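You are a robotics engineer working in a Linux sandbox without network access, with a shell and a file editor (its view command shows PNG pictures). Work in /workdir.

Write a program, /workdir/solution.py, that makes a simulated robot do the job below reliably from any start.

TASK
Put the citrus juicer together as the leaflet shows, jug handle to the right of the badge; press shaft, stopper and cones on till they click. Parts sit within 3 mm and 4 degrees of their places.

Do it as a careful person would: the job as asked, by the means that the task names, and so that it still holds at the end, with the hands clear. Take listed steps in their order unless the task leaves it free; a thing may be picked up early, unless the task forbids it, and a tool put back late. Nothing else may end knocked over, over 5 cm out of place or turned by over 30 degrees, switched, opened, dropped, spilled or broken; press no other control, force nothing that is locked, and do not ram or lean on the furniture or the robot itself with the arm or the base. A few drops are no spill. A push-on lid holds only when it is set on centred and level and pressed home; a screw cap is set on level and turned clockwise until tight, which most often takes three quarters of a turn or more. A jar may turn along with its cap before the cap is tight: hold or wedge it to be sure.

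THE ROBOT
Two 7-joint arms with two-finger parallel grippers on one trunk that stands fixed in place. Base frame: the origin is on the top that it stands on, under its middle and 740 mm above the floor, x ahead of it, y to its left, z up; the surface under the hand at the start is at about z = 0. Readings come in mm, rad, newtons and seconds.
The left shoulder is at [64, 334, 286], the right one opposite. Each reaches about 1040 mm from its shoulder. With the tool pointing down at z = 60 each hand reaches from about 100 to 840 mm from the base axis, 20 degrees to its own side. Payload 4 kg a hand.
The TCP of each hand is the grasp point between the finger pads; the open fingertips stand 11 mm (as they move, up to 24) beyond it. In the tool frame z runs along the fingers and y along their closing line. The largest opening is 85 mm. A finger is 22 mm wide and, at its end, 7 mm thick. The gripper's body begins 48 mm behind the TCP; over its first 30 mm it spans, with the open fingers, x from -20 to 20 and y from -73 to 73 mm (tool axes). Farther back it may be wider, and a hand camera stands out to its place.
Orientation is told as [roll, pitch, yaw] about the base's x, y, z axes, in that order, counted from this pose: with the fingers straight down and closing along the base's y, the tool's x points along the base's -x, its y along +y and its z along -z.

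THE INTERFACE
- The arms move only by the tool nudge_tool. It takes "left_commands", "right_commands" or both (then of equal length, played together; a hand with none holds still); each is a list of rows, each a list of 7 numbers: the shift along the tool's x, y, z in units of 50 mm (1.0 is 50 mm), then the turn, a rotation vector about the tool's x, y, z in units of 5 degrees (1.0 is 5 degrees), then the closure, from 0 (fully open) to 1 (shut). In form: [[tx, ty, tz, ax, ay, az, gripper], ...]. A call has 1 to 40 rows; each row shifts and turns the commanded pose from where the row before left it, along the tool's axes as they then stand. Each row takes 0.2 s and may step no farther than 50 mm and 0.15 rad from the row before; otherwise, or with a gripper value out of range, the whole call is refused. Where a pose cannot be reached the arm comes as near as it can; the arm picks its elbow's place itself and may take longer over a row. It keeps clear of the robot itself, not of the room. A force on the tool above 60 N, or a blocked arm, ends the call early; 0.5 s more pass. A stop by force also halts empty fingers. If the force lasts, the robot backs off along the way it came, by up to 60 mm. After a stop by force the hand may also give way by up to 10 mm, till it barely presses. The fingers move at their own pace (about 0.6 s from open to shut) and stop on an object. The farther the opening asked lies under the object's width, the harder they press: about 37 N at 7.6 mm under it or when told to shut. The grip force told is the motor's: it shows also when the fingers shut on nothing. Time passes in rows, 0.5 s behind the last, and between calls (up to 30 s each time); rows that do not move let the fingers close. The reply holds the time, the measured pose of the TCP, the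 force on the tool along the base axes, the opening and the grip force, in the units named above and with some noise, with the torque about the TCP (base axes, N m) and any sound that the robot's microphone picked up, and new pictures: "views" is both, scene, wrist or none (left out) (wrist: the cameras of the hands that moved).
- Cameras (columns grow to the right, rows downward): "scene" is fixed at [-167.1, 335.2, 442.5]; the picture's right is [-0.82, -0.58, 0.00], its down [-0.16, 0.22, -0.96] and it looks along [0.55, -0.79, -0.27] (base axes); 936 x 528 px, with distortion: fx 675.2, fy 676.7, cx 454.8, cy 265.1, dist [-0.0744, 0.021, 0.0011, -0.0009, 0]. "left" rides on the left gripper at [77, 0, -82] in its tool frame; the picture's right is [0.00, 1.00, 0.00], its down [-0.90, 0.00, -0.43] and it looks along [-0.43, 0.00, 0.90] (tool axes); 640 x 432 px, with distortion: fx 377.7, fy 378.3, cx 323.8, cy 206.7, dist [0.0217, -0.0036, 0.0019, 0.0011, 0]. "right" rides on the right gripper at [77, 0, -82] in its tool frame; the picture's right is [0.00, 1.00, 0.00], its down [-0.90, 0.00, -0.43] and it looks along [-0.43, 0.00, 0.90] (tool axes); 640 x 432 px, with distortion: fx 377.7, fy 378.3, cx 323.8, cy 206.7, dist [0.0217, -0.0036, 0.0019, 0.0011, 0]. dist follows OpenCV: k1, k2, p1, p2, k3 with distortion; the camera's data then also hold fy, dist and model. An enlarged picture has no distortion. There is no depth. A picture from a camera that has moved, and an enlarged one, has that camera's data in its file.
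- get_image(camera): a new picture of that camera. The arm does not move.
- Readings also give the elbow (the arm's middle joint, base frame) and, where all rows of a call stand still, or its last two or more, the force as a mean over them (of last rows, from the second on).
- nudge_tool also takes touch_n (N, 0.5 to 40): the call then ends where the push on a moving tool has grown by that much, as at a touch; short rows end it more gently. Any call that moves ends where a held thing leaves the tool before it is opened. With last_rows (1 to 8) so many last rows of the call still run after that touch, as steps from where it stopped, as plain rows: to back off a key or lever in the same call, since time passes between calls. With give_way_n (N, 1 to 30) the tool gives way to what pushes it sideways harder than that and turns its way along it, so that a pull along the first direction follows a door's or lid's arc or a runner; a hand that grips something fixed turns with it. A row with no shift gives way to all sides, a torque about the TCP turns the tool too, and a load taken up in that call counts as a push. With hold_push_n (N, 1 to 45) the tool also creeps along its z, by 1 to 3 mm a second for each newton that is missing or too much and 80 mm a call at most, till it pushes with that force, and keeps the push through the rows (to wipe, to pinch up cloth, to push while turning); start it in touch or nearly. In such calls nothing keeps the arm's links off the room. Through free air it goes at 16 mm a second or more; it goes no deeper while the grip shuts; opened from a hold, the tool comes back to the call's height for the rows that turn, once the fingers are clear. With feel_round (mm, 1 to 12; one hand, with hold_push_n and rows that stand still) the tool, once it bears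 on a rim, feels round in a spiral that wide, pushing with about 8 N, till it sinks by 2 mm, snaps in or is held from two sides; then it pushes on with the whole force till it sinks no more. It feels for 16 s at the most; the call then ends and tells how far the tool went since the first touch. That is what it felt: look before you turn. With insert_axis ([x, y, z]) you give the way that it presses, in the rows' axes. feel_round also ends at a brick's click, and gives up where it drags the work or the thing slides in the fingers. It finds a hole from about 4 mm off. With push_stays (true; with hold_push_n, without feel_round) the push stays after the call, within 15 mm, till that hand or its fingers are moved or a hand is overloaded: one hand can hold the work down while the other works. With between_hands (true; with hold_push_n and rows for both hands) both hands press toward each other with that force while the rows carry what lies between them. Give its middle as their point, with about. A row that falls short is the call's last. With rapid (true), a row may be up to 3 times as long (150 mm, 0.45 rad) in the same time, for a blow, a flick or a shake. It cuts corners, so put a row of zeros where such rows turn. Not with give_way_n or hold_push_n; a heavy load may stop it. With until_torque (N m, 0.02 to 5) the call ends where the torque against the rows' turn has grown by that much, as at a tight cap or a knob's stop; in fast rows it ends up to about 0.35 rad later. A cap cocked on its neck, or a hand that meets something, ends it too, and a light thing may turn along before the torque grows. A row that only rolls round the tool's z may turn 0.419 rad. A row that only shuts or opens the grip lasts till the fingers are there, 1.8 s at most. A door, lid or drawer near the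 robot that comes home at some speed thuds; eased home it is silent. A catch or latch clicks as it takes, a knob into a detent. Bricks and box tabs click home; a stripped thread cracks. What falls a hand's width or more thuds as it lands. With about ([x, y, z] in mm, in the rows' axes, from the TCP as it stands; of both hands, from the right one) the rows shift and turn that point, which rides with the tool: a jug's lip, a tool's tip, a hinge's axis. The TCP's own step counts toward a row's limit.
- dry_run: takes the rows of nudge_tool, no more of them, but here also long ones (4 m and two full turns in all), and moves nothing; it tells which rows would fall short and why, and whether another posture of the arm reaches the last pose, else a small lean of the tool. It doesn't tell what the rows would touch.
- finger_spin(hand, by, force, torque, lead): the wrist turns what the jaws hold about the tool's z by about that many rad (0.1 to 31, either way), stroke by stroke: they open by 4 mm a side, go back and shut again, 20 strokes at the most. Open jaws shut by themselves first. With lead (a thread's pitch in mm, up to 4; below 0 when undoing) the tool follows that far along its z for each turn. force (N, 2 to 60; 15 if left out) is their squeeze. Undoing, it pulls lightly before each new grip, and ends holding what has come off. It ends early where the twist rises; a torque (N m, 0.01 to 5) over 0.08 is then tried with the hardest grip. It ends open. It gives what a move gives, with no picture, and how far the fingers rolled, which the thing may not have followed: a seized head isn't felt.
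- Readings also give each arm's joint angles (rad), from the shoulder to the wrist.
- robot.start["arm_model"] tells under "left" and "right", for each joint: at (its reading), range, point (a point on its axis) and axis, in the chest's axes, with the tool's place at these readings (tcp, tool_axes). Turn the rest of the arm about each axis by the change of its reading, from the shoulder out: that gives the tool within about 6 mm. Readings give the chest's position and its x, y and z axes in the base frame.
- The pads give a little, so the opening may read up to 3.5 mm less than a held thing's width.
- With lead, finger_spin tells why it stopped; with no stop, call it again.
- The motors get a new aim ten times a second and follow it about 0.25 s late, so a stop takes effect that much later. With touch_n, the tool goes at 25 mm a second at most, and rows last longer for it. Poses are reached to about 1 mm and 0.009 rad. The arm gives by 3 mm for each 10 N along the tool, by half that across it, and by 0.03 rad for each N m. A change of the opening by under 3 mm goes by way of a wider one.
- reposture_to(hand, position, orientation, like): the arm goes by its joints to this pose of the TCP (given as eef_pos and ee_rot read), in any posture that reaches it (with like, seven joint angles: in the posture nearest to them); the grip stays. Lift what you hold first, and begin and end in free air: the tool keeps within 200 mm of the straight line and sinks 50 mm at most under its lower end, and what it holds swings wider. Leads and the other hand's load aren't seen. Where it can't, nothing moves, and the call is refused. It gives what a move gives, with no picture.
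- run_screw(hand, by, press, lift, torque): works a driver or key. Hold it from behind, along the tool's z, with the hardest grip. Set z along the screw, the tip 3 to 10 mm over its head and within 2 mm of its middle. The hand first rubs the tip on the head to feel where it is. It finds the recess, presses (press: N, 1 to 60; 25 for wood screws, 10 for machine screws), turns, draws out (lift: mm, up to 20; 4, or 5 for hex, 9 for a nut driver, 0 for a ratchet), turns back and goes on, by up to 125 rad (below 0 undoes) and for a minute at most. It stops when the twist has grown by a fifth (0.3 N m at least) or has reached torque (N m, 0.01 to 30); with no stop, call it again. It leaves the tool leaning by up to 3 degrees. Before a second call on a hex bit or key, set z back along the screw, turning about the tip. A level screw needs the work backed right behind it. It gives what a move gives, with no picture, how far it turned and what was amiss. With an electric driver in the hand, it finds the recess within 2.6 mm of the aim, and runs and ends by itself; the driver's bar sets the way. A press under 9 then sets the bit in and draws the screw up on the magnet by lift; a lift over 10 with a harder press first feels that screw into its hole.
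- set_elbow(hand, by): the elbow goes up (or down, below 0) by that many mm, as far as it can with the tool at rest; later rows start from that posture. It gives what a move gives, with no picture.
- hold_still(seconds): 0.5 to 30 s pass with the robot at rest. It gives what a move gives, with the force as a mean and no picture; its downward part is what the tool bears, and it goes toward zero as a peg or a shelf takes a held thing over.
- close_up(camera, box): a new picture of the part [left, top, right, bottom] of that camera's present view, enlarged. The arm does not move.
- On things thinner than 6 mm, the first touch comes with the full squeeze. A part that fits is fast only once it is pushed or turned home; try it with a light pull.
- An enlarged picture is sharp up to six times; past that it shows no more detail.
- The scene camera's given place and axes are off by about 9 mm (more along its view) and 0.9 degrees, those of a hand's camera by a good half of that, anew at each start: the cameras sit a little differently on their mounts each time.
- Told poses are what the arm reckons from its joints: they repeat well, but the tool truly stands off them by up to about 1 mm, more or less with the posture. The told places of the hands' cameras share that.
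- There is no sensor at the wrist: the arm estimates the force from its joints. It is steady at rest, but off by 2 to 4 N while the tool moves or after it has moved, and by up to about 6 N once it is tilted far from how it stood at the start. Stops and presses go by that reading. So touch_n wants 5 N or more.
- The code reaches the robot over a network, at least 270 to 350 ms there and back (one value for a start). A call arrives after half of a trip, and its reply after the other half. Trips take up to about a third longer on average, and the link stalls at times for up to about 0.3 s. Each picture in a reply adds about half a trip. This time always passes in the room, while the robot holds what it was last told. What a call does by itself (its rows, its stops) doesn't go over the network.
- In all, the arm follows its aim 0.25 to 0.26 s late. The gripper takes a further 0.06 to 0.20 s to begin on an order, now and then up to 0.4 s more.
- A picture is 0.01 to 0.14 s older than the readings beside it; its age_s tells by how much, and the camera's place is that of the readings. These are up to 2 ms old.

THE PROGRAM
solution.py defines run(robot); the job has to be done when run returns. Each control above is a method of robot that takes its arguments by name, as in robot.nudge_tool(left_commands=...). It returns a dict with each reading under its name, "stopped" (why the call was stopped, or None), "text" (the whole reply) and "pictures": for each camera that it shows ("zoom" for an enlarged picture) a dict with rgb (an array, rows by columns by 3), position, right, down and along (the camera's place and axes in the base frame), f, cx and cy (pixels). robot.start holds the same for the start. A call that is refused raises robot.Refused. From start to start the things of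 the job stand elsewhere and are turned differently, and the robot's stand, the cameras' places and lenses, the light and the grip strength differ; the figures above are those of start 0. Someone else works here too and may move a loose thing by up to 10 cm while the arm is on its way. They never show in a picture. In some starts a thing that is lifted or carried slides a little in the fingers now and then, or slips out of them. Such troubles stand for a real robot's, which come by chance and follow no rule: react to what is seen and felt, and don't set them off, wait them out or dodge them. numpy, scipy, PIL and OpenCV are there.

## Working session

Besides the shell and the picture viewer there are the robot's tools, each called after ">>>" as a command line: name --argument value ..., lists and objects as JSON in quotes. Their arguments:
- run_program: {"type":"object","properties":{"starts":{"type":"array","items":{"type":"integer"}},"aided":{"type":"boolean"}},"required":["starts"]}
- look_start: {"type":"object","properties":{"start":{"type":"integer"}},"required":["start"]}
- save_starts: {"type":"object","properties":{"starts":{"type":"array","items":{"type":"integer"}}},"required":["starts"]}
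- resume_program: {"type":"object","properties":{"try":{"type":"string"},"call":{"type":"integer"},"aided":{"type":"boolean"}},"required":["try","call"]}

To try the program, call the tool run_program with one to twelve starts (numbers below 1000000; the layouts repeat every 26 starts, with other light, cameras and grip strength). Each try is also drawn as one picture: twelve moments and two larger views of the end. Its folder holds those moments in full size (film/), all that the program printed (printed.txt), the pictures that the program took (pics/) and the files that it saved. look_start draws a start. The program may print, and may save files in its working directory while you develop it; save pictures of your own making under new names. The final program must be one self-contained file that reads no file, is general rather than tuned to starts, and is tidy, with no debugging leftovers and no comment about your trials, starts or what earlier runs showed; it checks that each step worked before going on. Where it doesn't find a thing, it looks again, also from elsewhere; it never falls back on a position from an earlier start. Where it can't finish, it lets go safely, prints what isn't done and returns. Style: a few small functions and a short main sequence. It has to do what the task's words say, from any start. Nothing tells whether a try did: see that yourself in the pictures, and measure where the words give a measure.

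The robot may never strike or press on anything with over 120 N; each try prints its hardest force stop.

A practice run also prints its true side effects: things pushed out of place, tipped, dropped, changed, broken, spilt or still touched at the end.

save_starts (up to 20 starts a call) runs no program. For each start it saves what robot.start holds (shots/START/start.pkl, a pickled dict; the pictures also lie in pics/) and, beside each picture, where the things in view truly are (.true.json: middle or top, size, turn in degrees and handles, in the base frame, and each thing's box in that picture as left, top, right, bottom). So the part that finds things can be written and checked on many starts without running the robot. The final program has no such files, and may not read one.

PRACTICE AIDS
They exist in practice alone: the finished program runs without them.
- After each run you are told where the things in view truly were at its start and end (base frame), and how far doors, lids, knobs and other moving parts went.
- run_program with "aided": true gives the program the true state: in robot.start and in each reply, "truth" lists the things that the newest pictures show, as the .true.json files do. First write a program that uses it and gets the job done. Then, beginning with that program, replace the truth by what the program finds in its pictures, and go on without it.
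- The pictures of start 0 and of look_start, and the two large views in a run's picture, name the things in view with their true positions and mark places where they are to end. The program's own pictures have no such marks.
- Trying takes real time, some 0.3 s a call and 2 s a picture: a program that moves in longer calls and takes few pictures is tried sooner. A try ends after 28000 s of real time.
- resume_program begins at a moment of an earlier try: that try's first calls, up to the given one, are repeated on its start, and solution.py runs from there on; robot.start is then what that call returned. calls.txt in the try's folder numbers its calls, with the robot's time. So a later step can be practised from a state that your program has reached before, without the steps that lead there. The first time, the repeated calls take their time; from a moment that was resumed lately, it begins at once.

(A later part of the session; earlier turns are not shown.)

```bash
cd /workdir && ls && ls src dev runs && cat src/a_head.py src/b_shapes.py
```

```text
dev
pics
runs
shots
solution.py
src
start0
dev:
base0.py
kin0.py
lay.png
m1.npy
meas.py
mont.py
off.py
rz.py
t.py
tab.py
v.png

runs:
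002_start1
004_start1
005_start1
006_start1
007_start1
008_start1
009_start0
009_start11
009_start14
009_start17
009_start2
009_start3
009_start5
009_start7
009_start8
009_start9

src:
a_head.py
b_shapes.py
c_vision.py
"""Puts the citrus juicer together, part by part, with the two hand cameras.

Lengths are in mm and turns in degrees, joint angles in rad; a pose is a 4 x 4 matrix in the base frame.
"""
from dataclasses import dataclass
from functools import cached_property
from itertools import product

import cv2
import numpy as np
from numpy.linalg import inv, norm
from scipy.optimize import least_squares
from scipy.spatial.transform import Rotation


class Setback(Exception):
    """A step did not work."""


# ---------------------------------------------------------------- poses

def shift(x=0.0, y=0.0, z=0.0):
    pose = np.eye(4)
    pose[:3, 3] = x, y, z
    return pose


def turn(x=0.0, y=0.0, z=0.0):
    pose = np.eye(4)
    pose[:3, :3] = cv2.Rodrigues(np.radians([x, y, z], dtype=float))[0]
    return pose


def moved(pose, points):
    return np.asarray(points) @ pose[:3, :3].T + pose[:3, 3]


def turn_of(pose):
    return Rotation.from_matrix(pose[:3, :3]).as_rotvec(degrees=True)


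def heading(vector):
    return np.degrees(np.arctan2(vector[1], vector[0]))


def lean_of(pose):
    return np.degrees(np.arccos(np.clip(pose[2, 2], -1, 1)))


def wrapped(angle, period=360):
    return (angle + period / 2) % period - period / 2


def unit(vectors):
    return vectors / np.maximum(norm(vectors, axis=-1, keepdims=True), 1e-9)


def grid(xs, ys, zs=(0,)):
    return np.stack(np.meshgrid(xs, ys, zs, indexing="ij"), -1).reshape(-1, 3).astype(float)


def span(reach, step):
    return np.arange(-reach, reach + step / 2, step)


DOWN = turn(y=180)


# ---------------------------------------------------------------- the parts

class Turned:
    """A solid of revolution of one colour. Its (radius, height) profile runs anticlockwise."""
    CELL = 0.25

    def __init__(self, colour, profile, place=shift(), blunt=()):
        self.colour, self.profile, self.place, self.blunt = colour, np.array(profile, float), place, blunt
        self.radius, self.top = self.profile.max(0)
        self.section = np.zeros((int(self.top / self.CELL) + 3, int(self.radius / self.CELL) + 3), np.uint8)
        cv2.fillPoly(self.section, [np.int32(np.round(self.profile / self.CELL + (0, 1)))], 1)
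        self.section = cv2.erode(self.section, np.ones((3, 3)))
        self.sides = list(zip(self.profile, np.roll(self.profile, -1, 0)))

    def holds(self, points):
        x, y, z = np.moveaxis(moved(inv(self.place), points) / self.CELL, -1, 0)
        rows, columns = self.section.shape
        return self.section[np.clip(z + 1.5, 0, rows - 1).astype(int),
                            np.clip(np.hypot(x, y) + 0.5, 0, columns - 1).astype(int)] > 0

    def filling(self, count):
        """Points spread through the solid."""
        cells = np.argwhere(self.section)
        z, r = cells[np.linspace(0, len(cells) - 1, count).astype(int)].T * self.CELL
        angle = 2.4 * np.arange(count)
        return moved(self.place, np.c_[r * np.cos(angle), r * np.sin(angle), z])

    def lines(self, eye):
        """Its sharp rings, and its outline as seen from the eye."""
        eye = moved(inv(self.place), eye)
        for (r, z), (r2, z2) in self.sides:
            if r and z not in self.blunt:
                angle = np.linspace(0, 2 * np.pi, int(np.clip(3 * r, 24, 80)))
                yield moved(self.place, np.c_[r * np.cos(angle), r * np.sin(angle), 0 * angle + z])
            facing = (r + (r2 - r) / (z2 - z) * (eye[2] - z)) / (norm(eye[:2]) + 1e-9) if z2 > z else 1
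            for side in (-1, 1) if abs(facing) < 0.9 else ():
                angle = np.arctan2(eye[1], eye[0]) + side * np.arccos(facing)
                ends = np.outer([r, r2], [np.cos(angle), np.sin(angle), 0]) + np.outer([z, z2], [0, 0, 1])
                yield moved(self.place, np.linspace(*ends, 2 + int((z2 - z) / 2)))


class Shape:
    """Turned solids, and coloured patches (grids of points) that show how the part is turned."""

    def __init__(self, *solids, patches=()):
        self.solids, self.patches = solids, patches
        self.radius, self.top = solids[0].radius, max(s.top + s.place[2, 3] for s in solids if s.place[2, 2] > 0.5)
        self.colours = [(s.colour, s.filling(40)) for s in solids] + [(c, p.reshape(-1, 3)) for c, p in patches]

    def hides(self, points, eye):
        rays = points[:, None] + unit(eye - points)[:, None] * np.arange(1, 140, 1.5)[:, None]
        return np.any([solid.holds(rays).any(1) for solid in self.solids], 0)

    def edges(self, eye):
        """Points on the edges that the eye sees, and the edges' directions."""
        lines = [line for solid in self.solids for line in solid.lines(eye)]
        lines += [line for _, p in self.patches for line in (p[0], p[-1], p[:, 0], p[:, -1])]
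        points = np.vstack([(line[1:] + line[:-1]) / 2 for line in lines])
        ways = unit(np.vstack([np.diff(line, axis=0) for line in lines]))
        seen = ~self.hides(points, eye)
        return points[seen], ways[seen]


@dataclass(eq=False)
class Part:
    name: str
    shape: Shape
    seat: tuple = (0, 0, 0)     # where its foot belongs, in the frame of the juicer's base
    entry: float = 0            # how far above its seat it is free of the juicer
    width: float = 0            # between the fingers
    tips: float = 0             # height of the fingertips over its foot
    rim: float = 0              # radius of the wall by which a wide part is held
    clicks: bool = False
    period: float = 0           # turn after which it looks the same; 0 for a round part


def badge():
    angle, z = np.meshgrid(np.radians(span(31, 3.1)), np.linspace(17, 47, 15))
    r = 69.9 - 0.115 * z
    return np.dstack([r * np.sin(angle), -r * np.cos(angle), z])


def blade(side):
    return grid(side * np.linspace(14, 45, 16), span(1.9, 1.9), [9]).reshape(16, 3, 3)


SPOUT = -77
BASE = Part("juicer base", Shape(
    Turned("grey", [(0, 0), (67, 0), (69, 4), (62, 64), (61.9, 70), (57.8, 70), (56.6, 68), (56.6, 62), (19, 62),
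                    (19, 70), (15.6, 70), (14.7, 68.5), (14.7, 62), (0, 62)], blunt=(0, 64, 68, 68.5, 62)),
    patches=[("orange", badge())]), period=360)
SHAFT = Part("drive shaft", Shape(
    Turned("grey", [(0, 0), (12.5, 0), (14, 1.5), (14, 11.4), (6, 12), (6, 101.8), (4.1, 104), (0, 104)],
           blunt=(0, 12))),
    (0, 0, 62), entry=8, width=12, tips=74, clicks=True)
JUG = Part("juice jug", Shape(
    Turned("grey", [(6.8, 12), (50.5, 12), (50.5, 0), (55.5, 0), (55.5, 11), (60, 11.5), (60, 70), (57, 70),
                    (57, 15), (10.6, 15), (10.6, 60), (6.8, 60)], blunt=(11, 15)),
    Turned("grey", [(0, 40), (11, 40), (11, 65), (7.2, 65), (7.2, 57), (0, 57)], shift(SPOUT), blunt=(57,)),
    Turned("orange", [(0, 66), (6, 66), (6, 86), (0, 86)], shift(z=59) @ turn(y=90), blunt=(66, 86))),
    (0, 0, 62), entry=104, width=3, tips=48, rim=58.5, period=360)
STOPPER = Part("spout stopper", Shape(
    Turned("orange", [(0, 0), (5, 0), (6.3, 1.5), (6.3, 7), (11, 7.5), (11, 20.3), (9.6, 22), (0, 22)], blunt=(0, 7))),
    (SPOUT, 0, 125), entry=7, width=22, tips=9.5, clicks=True)
SIEVE = Part("fine juice sieve", Shape(
    Turned("grey", [(11.6, 0), (55.5, 0), (55.5, 12.9), (62.8, 13), (62.8, 26.7), (60, 27), (60, 15.4), (53, 15.5),
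                    (53, 2.4), (11.6, 2.5)], blunt=(12.9, 15.4, 2.4))),
    (0, 0, 119), entry=47, width=3, tips=17, rim=61.4)
STRAINER = Part("pulp strainer", Shape(
    Turned("orange", [(7.6, 0), (51.5, 0), (51.5, 6.9), (58.8, 7), (58.8, 33.8), (55.8, 33.8), (55.8, 9.9),
                      (48.8, 10), (48.8, 2.4), (7.6, 2.5)], blunt=(6.9, 9.9, 2.4))),
    (0, 0, 127), entry=39, width=3, tips=21.5, rim=57.3)
WIPER = Part("pulp wiper", Shape(
    Turned("green", [(6.6, 0), (13, 0), (13, 16), (6.6, 16)]), patches=[("green", blade(-1)), ("green", blade(1))]),
    (0, 0, 130), entry=36, width=26, tips=3, period=180)
SMALL_CONE = Part("small reamer cone", Shape(
    Turned("yellow", [(0, 0), (26, 0), (26, 2.6), (21, 3), (21, 13), (17, 24), (10.5, 34), (3.5, 39.5), (0, 40)],
           blunt=(3, 24, 34, 39.5))),
    (0, 0, 146), entry=20, width=42, tips=4.5, clicks=True)
LARGE_CONE = Part("large reamer cone", Shape(
    Turned("grey", [(0, 0), (29, 0), (29, 13), (26.5, 26), (20, 39), (6, 52), (0, 53)], blunt=(26, 39, 52))),
    (0, 0, 149), entry=37, width=58, tips=2, clicks=True)
COVER = Part("dust cover", Shape(
    Turned("grey", [(0, 0), (62.8, 0), (62.8, 8.5), (58, 9), (55, 36), (36, 55), (0, 55)], blunt=(9, 55)),
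    Turned("orange", [(0, 55), (12.6, 55), (12.6, 71.5), (11, 73), (0, 73)])),
    (0, 0, 155), entry=47, width=26, tips=57.5)
STEPS = [SHAFT, JUG, STOPPER, SIEVE, STRAINER, WIPER, SMALL_CONE, LARGE_CONE, COVER]
```

```bash
cd /workdir && cat src/c_vision.py && cat dev/off.py dev/t.py
```

```text
# ---------------------------------------------------------------- seeing

# Log ratios red/green and green/blue, less those of the table top.
TINTS = [("wood", 0, 0), ("grey", -0.16, -0.22), ("grey", -0.27, -0.45), ("blue", -0.47, -0.68),
         ("orange", 0.3, 0.12), ("orange", 0.42, 0.65), ("yellow", -0.02, 0.8), ("green", -0.55, 0.25),
         ("red", 0.5, -0.27)]
LEAFLET_SLOPE = 0.52
MOUNT = shift(77, 0, -82) @ turn(y=-25.49) @ turn(z=90)


def fingertips(opening):
    """How far the fingertips stand beyond the TCP."""
    return np.sqrt(57 ** 2 - (opening / 2 - 5.5) ** 2) - 32.8


class View:
    """A picture of a hand camera, with the pose of the tool when it was taken."""

    def __init__(self, picture, arm):
        self.arm, self.tool, self.opening = arm, arm.pose.copy(), arm.opening
        axes = np.c_[picture["right"], picture["down"], picture["along"]]
        self.tool[:3, :3] = Rotation.from_matrix(axes).as_matrix() @ MOUNT[:3, :3].T
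        self.focal = np.array([picture["f"], picture.get("fy", picture["f"])])
        self.centre = np.array([picture["cx"], picture["cy"]])
        rgb = np.ascontiguousarray(picture["rgb"])
        if "dist" in picture:
            matrix = np.vstack([np.c_[np.diag(self.focal), self.centre], [0, 0, 1]])
            rgb = cv2.undistort(rgb, matrix, np.array(picture["dist"], float))
        self.size = np.array(rgb.shape[1::-1])
        self.rgb = cv2.GaussianBlur(rgb.astype(np.float32), (0, 0), 0.9)

    @property
    def camera(self):
        return self.tool @ self.arm.mount

    @property
    def eye(self):
        return self.camera[:3, 3]

    def project(self, points):
        local = moved(inv(self.camera), points)
        return local[..., :2] / np.maximum(local[..., 2:], 1) * self.focal + self.centre

    def scale(self, point):
        """Pixels to the mm."""
        return self.focal[0] / max(moved(inv(self.camera), point)[2], 50)

    def across(self, points, ways):
        """The pixels of edge points, and the edges' normals there."""
        pixels = self.project(points)
        return pixels, unit(self.project(points + 0.1 * ways) - pixels)[..., ::-1] * (1, -1)

    @staticmethod
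    def read(image, pixels):
        flat = np.float32(pixels).reshape(-1, 2)
        block = np.resize(flat, (len(flat) // 1024 + 1, 1024, 2))
        values = cv2.remap(image, block, None, cv2.INTER_LINEAR).reshape(-1, *image.shape[2:])
        return values[:len(flat)].reshape(pixels.shape[:-1] + image.shape[2:])

    @cached_property
    def free(self):
        """1 where no finger is in the picture."""
        mask = np.pad(np.ones(self.size[::-1] - 8, np.float32), 4)
        inner, tip = self.opening / 2, fingertips(self.opening)
        for side, (x, y, front, back) in product((-1, 1), ((12, 9, 1.5, -42), (13, 14, -8, -50), (20, 45, -36, -70))):
            corners = grid((-x, x), (side * (inner - 1), side * (inner + y)), (tip + front, tip + back))
            cv2.fillConvexPoly(mask, cv2.convexHull(np.int32(self.project(moved(self.tool, corners)))), 0)
        return mask

    @cached_property
    def masks(self):
        """For each colour, 1 where the picture shows it."""
        tint = -np.diff(np.log(self.rgb + 6), axis=2)
        wood = tint[(np.abs(tint - (0.21, 0.3)) < (0.11, 0.16)).all(2)]
        tint -= np.median(wood, 0) if len(wood) > 10000 else (0.21, 0.3)
        nearest = np.argmin([((tint - t[1:]) ** 2).sum(2) for t in TINTS], 0)
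        names = np.array([t[0] for t in TINTS])
        return {name: (names == name)[nearest] * self.free for name in names}

    def grain(self, blur):
        """The direction of the edges, as a doubled angle whose length is 1 on a clear edge."""
        image = np.log(self.rgb + 15)
        x, y = (cv2.Sobel(image, -1, *d, scale=1 / 8) for d in ((1, 0), (0, 1)))
        tensor = np.dstack([(x * x - y * y).sum(2), (2 * x * y).sum(2), (x * x + y * y).sum(2)])
        tensor = cv2.GaussianBlur(tensor, (0, 0), blur)
        return tensor[..., :2] / (tensor[..., 2:] + 4e-4) * self.free[..., None]


def seen_edges(view, shape, pose, others=()):
    """The shape's edges that neither it nor one of the other (shape, pose) hides."""
    points, ways = shape.edges(moved(inv(pose), view.eye))
    for other, place in others:
        seen = ~other.hides(moved(inv(place) @ pose, points), moved(inv(place), view.eye))
        points, ways = points[seen], ways[seen]
    return points, ways


def match_edges(view, shape, pose, reach, others=()):
    """Pairs model edge points with picture edges up to `reach` mm away; also gives the share that found one."""
    points, ways = seen_edges(view, shape, pose, others)
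    pixels, normals = view.across(moved(pose, points), ways @ pose[:3, :3].T)
    before_fingers = (moved(inv(view.tool) @ pose, points) * (1, 0, -1) > (13, -1, -35)).all(1)
    inside = ((pixels > 6) & (pixels < view.size - 6)).all(1)
    keep = inside & (before_fingers | (view.read(view.free, pixels) > 0.9))
    points, pixels, normals = points[keep], pixels[keep], normals[keep]
    width = max(reach * view.scale(moved(pose, (0, 0, shape.top / 2))), 1.8)
    steps = np.linspace(-width, width, 41)
    line = pixels[:, None] + steps[:, None] * normals[:, None]
    ahead = normals[:, None, ::-1] * (1.5, -1.5)
    rise = norm(sum(view.read(view.rgb, line + k * ahead + normals[:, None])
                    - view.read(view.rgb, line + k * ahead - normals[:, None]) for k in (-1, 0, 1)), axis=2) / 3
    peaks = (rise[:, 1:-1] >= rise[:, :-2]) & (rise[:, 1:-1] >= rise[:, 2:]) & (rise[:, 1:-1] > 3)
    best = (peaks * rise[:, 1:-1] * np.exp(-(steps[1:-1] / width) ** 2)).argmax(1) + 1
    found = peaks.any(1)
    return points[found], (pixels + steps[best, None] * normals)[found], normals[found], found.sum() / max(len(found), 25)


def misfit(view, pose, points, pixels, normals):
    return ((view.project(moved(pose, points)) - pixels) * normals).sum(1)


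def nudged(change):
    return shift(*change[:3]) @ turn(*change[3:])


def fit(view, shape, pose, frame, spread, others=()):
    """Draws the shape onto the picture's edges. It may shift and turn in `frame` by about `spread`."""
    def placed(x):
        return frame @ nudged(x * spread) @ inv(frame) @ pose

    x, spread, support = np.zeros(6), np.array(spread, float), 0
    for reach in (2, 1.3, 0.9, 0.6, 0.6):
        *pairs, support = match_edges(view, shape, placed(x), reach, others)
        scale = max(0.4 * reach * view.scale(pose[:3, 3]), 0.6)
        x = least_squares(lambda x: np.r_[softened(misfit(view, placed(x), *pairs) / scale), 2 * x], x, max_nfev=8).x
    return placed(x), support


def softened(errors):
    return np.sign(errors) * np.sqrt(np.log1p(errors ** 2))


def colour_match(view, colours, pose, shifts):
    """For each shift of the pose: the share of the right colour, and the share that is in view."""
    right, seen = [], []
    for colour, points in colours:
        pixels = view.project(moved(pose, points) + shifts[:, None])
        seen.append(view.read(view.free, pixels).mean(1))
        right.append(view.read(view.masks[colour], pixels).mean(1))
    return np.sum(right, 0) / (np.sum(seen, 0) + 1e-6), np.mean(seen, 0)


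def edge_match(view, grain, shape, pose, shifts, others=()):
    """For each shift of the pose: how well the picture's edges run along the shape's, up to 1."""
    points, ways = seen_edges(view, shape, pose, others)
    pixels, normals = view.across(moved(pose, points[::2]) + shifts[:, None], ways[::2] @ pose[:3, :3].T)
    x, y = np.moveaxis(normals, -1, 0)
    agree = (view.read(grain, pixels) * np.stack([x * x - y * y, 2 * x * y], -1)).sum((1, 2))
    return agree / np.maximum(view.read(view.free, pixels).sum(1), 0.35 * len(points) + 1)


def trust(view, points):
    """Near views from straight above count the most."""
    rays = view.eye - points
    return unit(rays)[..., 2] ** 4 * (500 / norm(rays, axis=-1)) ** 2


def search(views, shape, spots):
    """The place among the spots where the views show the shape standing, and its score up to 1."""
    colours = [c for c, solid in zip(shape.colours, shape.solids) if not solid.place[:3, 3].any()]
    right, seen = np.swapaxes([colour_match(view, colours, shift(), spots) for view in views], 0, 1)
    weights = np.array([trust(view, spots) for view in views]) * (seen > 0.6) * seen ** 4
    share = (right * weights).sum(0) / (weights.sum(0) + 1e-3)
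    grains, shifts, best = {}, grid(span(12, 1.5), span(12, 1.5)), (None, 0)
    for _ in range(25):
        if not len(spots) or share.max() < 0.55:
            break
        i = share.argmax()
        score, chosen = 0, [k for k in np.argsort(-weights[:, i])[:4] if weights[k, i]]
        for k in chosen:
            if k not in grains:
                grains[k] = views[k].grain(max(0.6 * views[k].scale(spots[i]), 0.5))
            edges = edge_match(views[k], grains[k], shape, shift(*spots[i]), shifts)
            score += weights[k, i] * edges * colour_match(views[k], colours, shift(*spots[i]), shifts)[0]
        score /= weights[chosen, i].sum()
        if score.max() > best[1]:
            best = spots[i] + shifts[score.argmax()], score.max()
        share[np.abs(spots - spots[i]).max(1) < 16] = 0
    return best


def facing(views, shape, pose, others=()):
    """The pose, turned about its axis to where the views show the badge, the handle or the blades."""
    marks = [(c, p) for c, p in shape.colours[1:] if c != "grey"]
    colour, points = marks[0][0], np.vstack([p for _, p in marks])[::3]
    angles = np.arange(0, 360, 3)
    ring = np.array([moved(turn(z=angle), points) for angle in angles])
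    right = seen = 0
    for view in views:
        shown = ~shape.hides(ring.reshape(-1, 3), moved(inv(pose), view.eye)).reshape(ring.shape[:2]) \
            if shape.patches else 1
        pixels = view.project(moved(pose, ring))
        right += (view.read(view.masks[colour], pixels) * shown).mean(1)
        seen += (view.read(view.free, pixels) * shown).mean(1)
    score = right / np.maximum(seen, 0.7)
    weights = np.maximum(score - 0.8 * score.max(), 0) * (np.abs(wrapped(angles - angles[score.argmax()])) < 30) + 1e-9
    angle = angles[score.argmax()] + np.average(wrapped(angles - angles[score.argmax()]), weights=weights)
    return pose @ turn(z=angle), score.max()


def share_of(views, colour, points):
    """How many of the views that see each point show the colour there, and how many see it."""
    pixels = [view.project(points) for view in views]
    return (sum(view.read(view.masks[colour], p) for view, p in zip(views, pixels)),
            sum(view.read(view.free, p) for view, p in zip(views, pixels)))


def find_leaflet(views, candidates):
    """The best (x, y, heading) for the middle of a leaflet's lower edge, as a pose, and its score up to 1."""
    sheet = grid([0], np.linspace(-202, 202, 7), (8, 60, 130, 200))
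    beside = np.r_[grid([0], (-218, 218), (8, 35, 60, 130, 200)), grid((-10, -35), np.linspace(-202, 202, 9))]
    points = np.r_[sheet, beside]
    points[:, 0] += LEAFLET_SLOPE * points[:, 2]
    signs = np.r_[np.ones(len(sheet)), -np.ones(len(beside))]
    for step in (20, 10, 5, 2.5, 0):
        turns = Rotation.from_euler("z", candidates[:, 2:], degrees=True).as_matrix()
        grey, seen = share_of(views, "grey", points @ turns.swapaxes(1, 2) + (candidates * (1, 1, 0))[:, None])
        scores = (signs * (2 * grey - seen) / (seen + 0.2)).mean(1)
        x, y, angle = best = candidates[scores > scores.max() - 0.005].mean(0) if step < 10 else candidates[scores.argmax()]
        candidates = best + step * grid(span(3, 1), span(3, 1), span(0.45, 0.15))
    return shift(x, y) @ turn(z=angle), scores.max()


import glob,pickle,time,sys,os
for _f in sorted(glob.glob('/workdir/src/[a-y]_*.py')): exec(compile(open(_f).read(),_f,'exec'))
np.set_printoptions(suppress=True,precision=2,linewidth=200)
class FA:
    def __init__(s): s.mount=MOUNT
def mkview(p,L,h,arm=None):
    a=arm or FA(); T=np.eye(4); T[:3,:3]=Rotation.from_euler('xyz',L[h+'_ee_rot']).as_matrix(); T=shift(*L[h+'_eef_pos'])@T@DOWN
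    a.pose=T;a.opening=L[h+'_width']; return View(p,a)
def survey(f):
    out,T=pickle.load(open(f,'rb')); A={'left':FA(),'right':FA()}
    return [mkview(p,L,h,A[h]) for h,p,L in out],T
def draw(v,items,im=None,k=2,others=()):
    if im is None: im=cv2.resize(np.uint8(np.clip(v.rgb[...,::-1]*1.15,0,255)),None,fx=k,fy=k)
    for sh,pose in items:
        pts,_=seen_edges(v,sh,pose,others)
        for u in v.project(moved(pose,pts)): cv2.circle(im,tuple(np.int32((u*k+(k-1)/2)*16).tolist()),20,(255,0,255),-1,16,4)
    return im
exec(open('dev/off.py').read())
for f in sorted(glob.glob('runs/009_*/survey.pkl')):
    vs,T=survey(f); t0=time.time()
    L,s=find_leaflet(vs,grid(np.arange(250,701,30),span(1100,40),span(60,10)))
    tr=min([t for n,t in T.items() if 'leaflet' in n],key=lambda t:norm(t['centre']-L[:3,3]))
    Lt=shift(*tr['centre'][:2])@turn(z=tr['yaw']+90)@shift(-96.5)
    d=inv(Lt)@L
    if 'pasta' in tr['name']: Lt=Lt@shift(0,-830)
    pts=grid(np.arange(-900,400,10),np.arange(-900,900,10)); w,sn=share_of(vs,'wood',moved(Lt,pts)); W=pts[w>.6*sn+.3]
    print(f[9:16],tr['name'],'%.2f'%s,d[:2,3],'%.1f'%heading(d[:,0]),'%.1fs'%(time.time()-t0),np.sort(W[:,0])[[10,-10]],np.sort(W[:,1])[10],'shoulders',moved(inv(Lt),[[60,330,0],[60,-330,0]])[:,:2].round().tolist())
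    spots=moved(Lt,grid(np.arange(-650,200,6),np.arange(-560,600,6))); o='';t0=time.time()
    for part in [BASE]+STEPS:
        p,s=search(vs,part.shape,spots)
        o+=f"{part.name.split()[-1]} {s:.2f} {norm(p[:2]-T[part.name]['centre'][:2]) if p is not None else -1:.0f} | "
    print('    ',o,'%.1fs'%(time.time()-t0))
```

```bash
cd /workdir && cat solution.py && cat dev/base0.py && cat dev/mont.py
```

```text
"""Puts the citrus juicer together, part by part, with the two hand cameras.

Lengths are in mm and turns in degrees, joint angles in rad; a pose is a 4 x 4 matrix in the base frame.
"""
from dataclasses import dataclass
from functools import cached_property
from itertools import product

import cv2
import numpy as np
from numpy.linalg import inv, norm
from scipy.optimize import least_squares
from scipy.spatial.transform import Rotation


class Setback(Exception):
    """A step did not work."""


# ---------------------------------------------------------------- poses

def shift(x=0.0, y=0.0, z=0.0):
    pose = np.eye(4)
    pose[:3, 3] = x, y, z
    return pose


def turn(x=0.0, y=0.0, z=0.0):
    pose = np.eye(4)
    pose[:3, :3] = cv2.Rodrigues(np.radians([x, y, z], dtype=float))[0]
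    return pose


def moved(pose, points):
    return np.asarray(points) @ pose[:3, :3].T + pose[:3, 3]


def turn_of(pose):
    return Rotation.from_matrix(pose[:3, :3]).as_rotvec(degrees=True)


def heading(vector):
    return np.degrees(np.arctan2(vector[1], vector[0]))


def lean_of(pose):
    return np.degrees(np.arccos(np.clip(pose[2, 2], -1, 1)))


def wrapped(angle, period=360):
    return (angle + period / 2) % period - period / 2


def unit(vectors):
    return vectors / np.maximum(norm(vectors, axis=-1, keepdims=True), 1e-9)


def grid(xs, ys, zs=(0,)):
    return np.stack(np.meshgrid(xs, ys, zs, indexing="ij"), -1).reshape(-1, 3).astype(float)


def span(reach, step):
    return np.arange(-reach, reach + step / 2, step)


DOWN = turn(y=180)


import pickle
SIGNS={'left':np.array([-1,1,1,1,1,1,1]),'right':np.array([1,1,-1,1,-1,1,-1])}
def posture(h,T):
    sh=np.array([60,330 if h=='left' else -330,286.])
    w=T[:3,3]-309.5*T[:3,2]-sh; d=norm(w); a,b=420.8,314.4
    q4=np.arccos((d*d-a*a-b*b)/(2*a*b)); q2=np.arctan2(norm(w[:2]),w[2])-np.arctan2(b*np.sin(q4),a+b*np.cos(q4)); q1=np.arctan2(w[1],w[0])
    W=Rotation.from_euler('ZY',[q1,q2+q4]).inv()*Rotation.from_matrix((T@turn(z=180))[:3,:3])
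    return np.r_[q1,q2,0,q4,W.as_euler('ZYZ')]*SIGNS[h]
def run(robot):
    last=robot.start; out=[]; T={t['name']:t for t in last['truth']}
    for h in('left','right'):
        sh=np.array([60,330 if h=='left' else -330,0.])
        az=heading(last[h+'_eef_pos']-sh)
        poses=[shift(*sh)@turn(z=az)@shift(320,0,430)@turn(z=a)@DOWN for a in(36,108,180,252,324)]
        if abs(posture(h,poses[0])[6]-last[h+'_joint angles'][6])>abs(posture(h,poses[-1])[6]-last[h+'_joint angles'][6]): poses.reverse()
        for i,P in enumerate(poses):
            q=posture(h,P)
            try: last=robot.reposture_to(hand=h,position=P[:3,3].tolist(),orientation=Rotation.from_matrix((P@DOWN)[:3,:3]).as_euler('xyz').tolist(),like=q.tolist())
            except robot.Refused as e: print(h,i,e); continue
            if np.abs(q-last[h+'_joint angles']).max()>.4 or last['stopped']: print(h,i,q.round(2),last[h+'_joint angles'],last['stopped'])
            r=robot.get_image(camera=h)
            T.update({t['name']:t for t in r['truth']})
            out.append((h,r['pictures'][h],{k:v for k,v in last.items() if k.startswith(h)}))
    pickle.dump((out,T),open('survey.pkl','wb'))
import numpy as np, cv2, pickle, os, time, sys
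from scipy.spatial.transform import Rotation as Rot
DOWN=np.diag([-1.,1,-1])
def rz(a): return Rot.from_euler('z',a,degrees=True).as_matrix()
def ry(a): return Rot.from_euler('y',a,degrees=True).as_matrix()
def rx(a): return Rot.from_euler('x',a,degrees=True).as_matrix()
class B:
    def __init__(s,robot):
        s.r=robot; s.last=robot.start; s.grip={'left':0,'right':0}; s.n=0
        s.T={}
        s.note(robot.start)
    def note(s,rep):
        if 'left_eef_pos' in rep: s.last=rep
        t=rep.get('truth')
        if t:
            if isinstance(t,dict): t=t['things']
            for x in t: s.T[x['name']]=x
        return rep
    def pose(s,h):
        return np.array(s.last[h+'_eef_pos']),Rot.from_euler('xyz',s.last[h+'_ee_rot']).as_matrix()@DOWN
    def rows(s,h,p,R,step=40,ang=.13):
        p0,R0=s.pose(h)
        p=np.array(p,float)
        rv=Rot.from_matrix(R0.T@R).as_rotvec()
        n=int(max(1,np.ceil(np.linalg.norm(p-p0)/step),np.ceil(np.linalg.norm(rv)/ang)))
        out=[]
        for i in range(n):
            Ri=R0@Rot.from_rotvec(rv*i/n).as_matrix()
            out.append([*map(float,Ri.T@(p-p0)/n/50),*map(float,np.degrees(rv)/n/5),s.grip[h]])
        return out
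    def go(s,h,p,R=None,step=40,**k):
        if R is None: R=s.pose(h)[1]
        rows=s.rows(h,p,R,step)
        for i in range(0,len(rows),40):
            rep=s.note(s.r.nudge_tool(**{h+'_commands':rows[i:i+40]},**k))
            if rep['stopped']: break
        q,Q=s.pose(h)
        print('go',h,np.round(p,1),'->',q,'angerr %.3f'%Rot.from_matrix(Q.T@R).magnitude(),rep['stopped'],'F',rep[h+'_ft_force'],'w',rep[h+'_width'])
        for l in rep['text'].split('\n'):
            if not l.startswith(('time','left_','right_','chest','left joints','right joints')): print('   !',l)
        print('    q',rep[h+'_joint angles'],'elbow',rep[h+'_elbow'])
        return rep
    def hand(s,h,g):
        s.grip[h]=g
        rep=s.note(s.r.nudge_tool(**{h+'_commands':[[0,0,0,0,0,0,g]]}))
        print('grip',g,rep[h+'_width'],rep[h+'_gripper_force'],rep[h+'_ft_force'])
        return rep
    def save(s,rep,name):
        for c,p in rep['pictures'].items():
            pickle.dump(dict(p,truth=rep.get('truth'),T=dict(s.T),last={k:v for k,v in s.last.items() if k not in('pictures','truth')}),open(f'{name}.pkl','wb'))
            cv2.imwrite(f'{name}.png',p['rgb'][...,::-1])
            return p
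    def pic(s,c,name): return s.save(s.note(s.r.get_image(camera=c)),name)
    def zoom(s,c,box,name): return s.save(s.note(s.r.close_up(camera=c,box=[int(b) for b in box])),name)
def proj(p,X):
    d=np.asarray(X,float)-p['position']
    z=d@p['along']
    return np.stack([p['cx']+p['f']*(d@p['right'])/z,p['cy']+p.get('fy',p['f'])*(d@p['down'])/z],-1)
CAM=np.array([77,0,-82.]); ALONG=np.array([-.43,0,.903])
def view_pose(target,R,dist):
    return np.array(target)-R@(CAM+ALONG*dist)
import cv2,numpy as np,sys
# usage: mont.py cols width [r] files...
cols=int(sys.argv[1]);w=int(sys.argv[2]);fs=sys.argv[3:]
rot=fs[0]=='r'
if rot: fs=fs[1:]
T=[]
for f in fs:
    a=cv2.imread(f)
    if rot:a=a[::-1,::-1]
    h=int(w*432/640)
    s=min(w/a.shape[1],h/a.shape[0])
    a=cv2.resize(a,None,fx=s,fy=s,interpolation=cv2.INTER_AREA if s<1 else cv2.INTER_CUBIC)[:h,:w]
    t=np.zeros((h,w,3),np.uint8);t[:a.shape[0],:a.shape[1]]=a
    cv2.putText(t,f[-34:-4],(2,12),0,.4,(0,255,255));T.append(t)
while len(T)%cols:T.append(T[0]*0)
cv2.imwrite('/workdir/dev/v.png',np.vstack([np.hstack(T[i:i+cols]) for i in range(0,len(T),cols)]))
```

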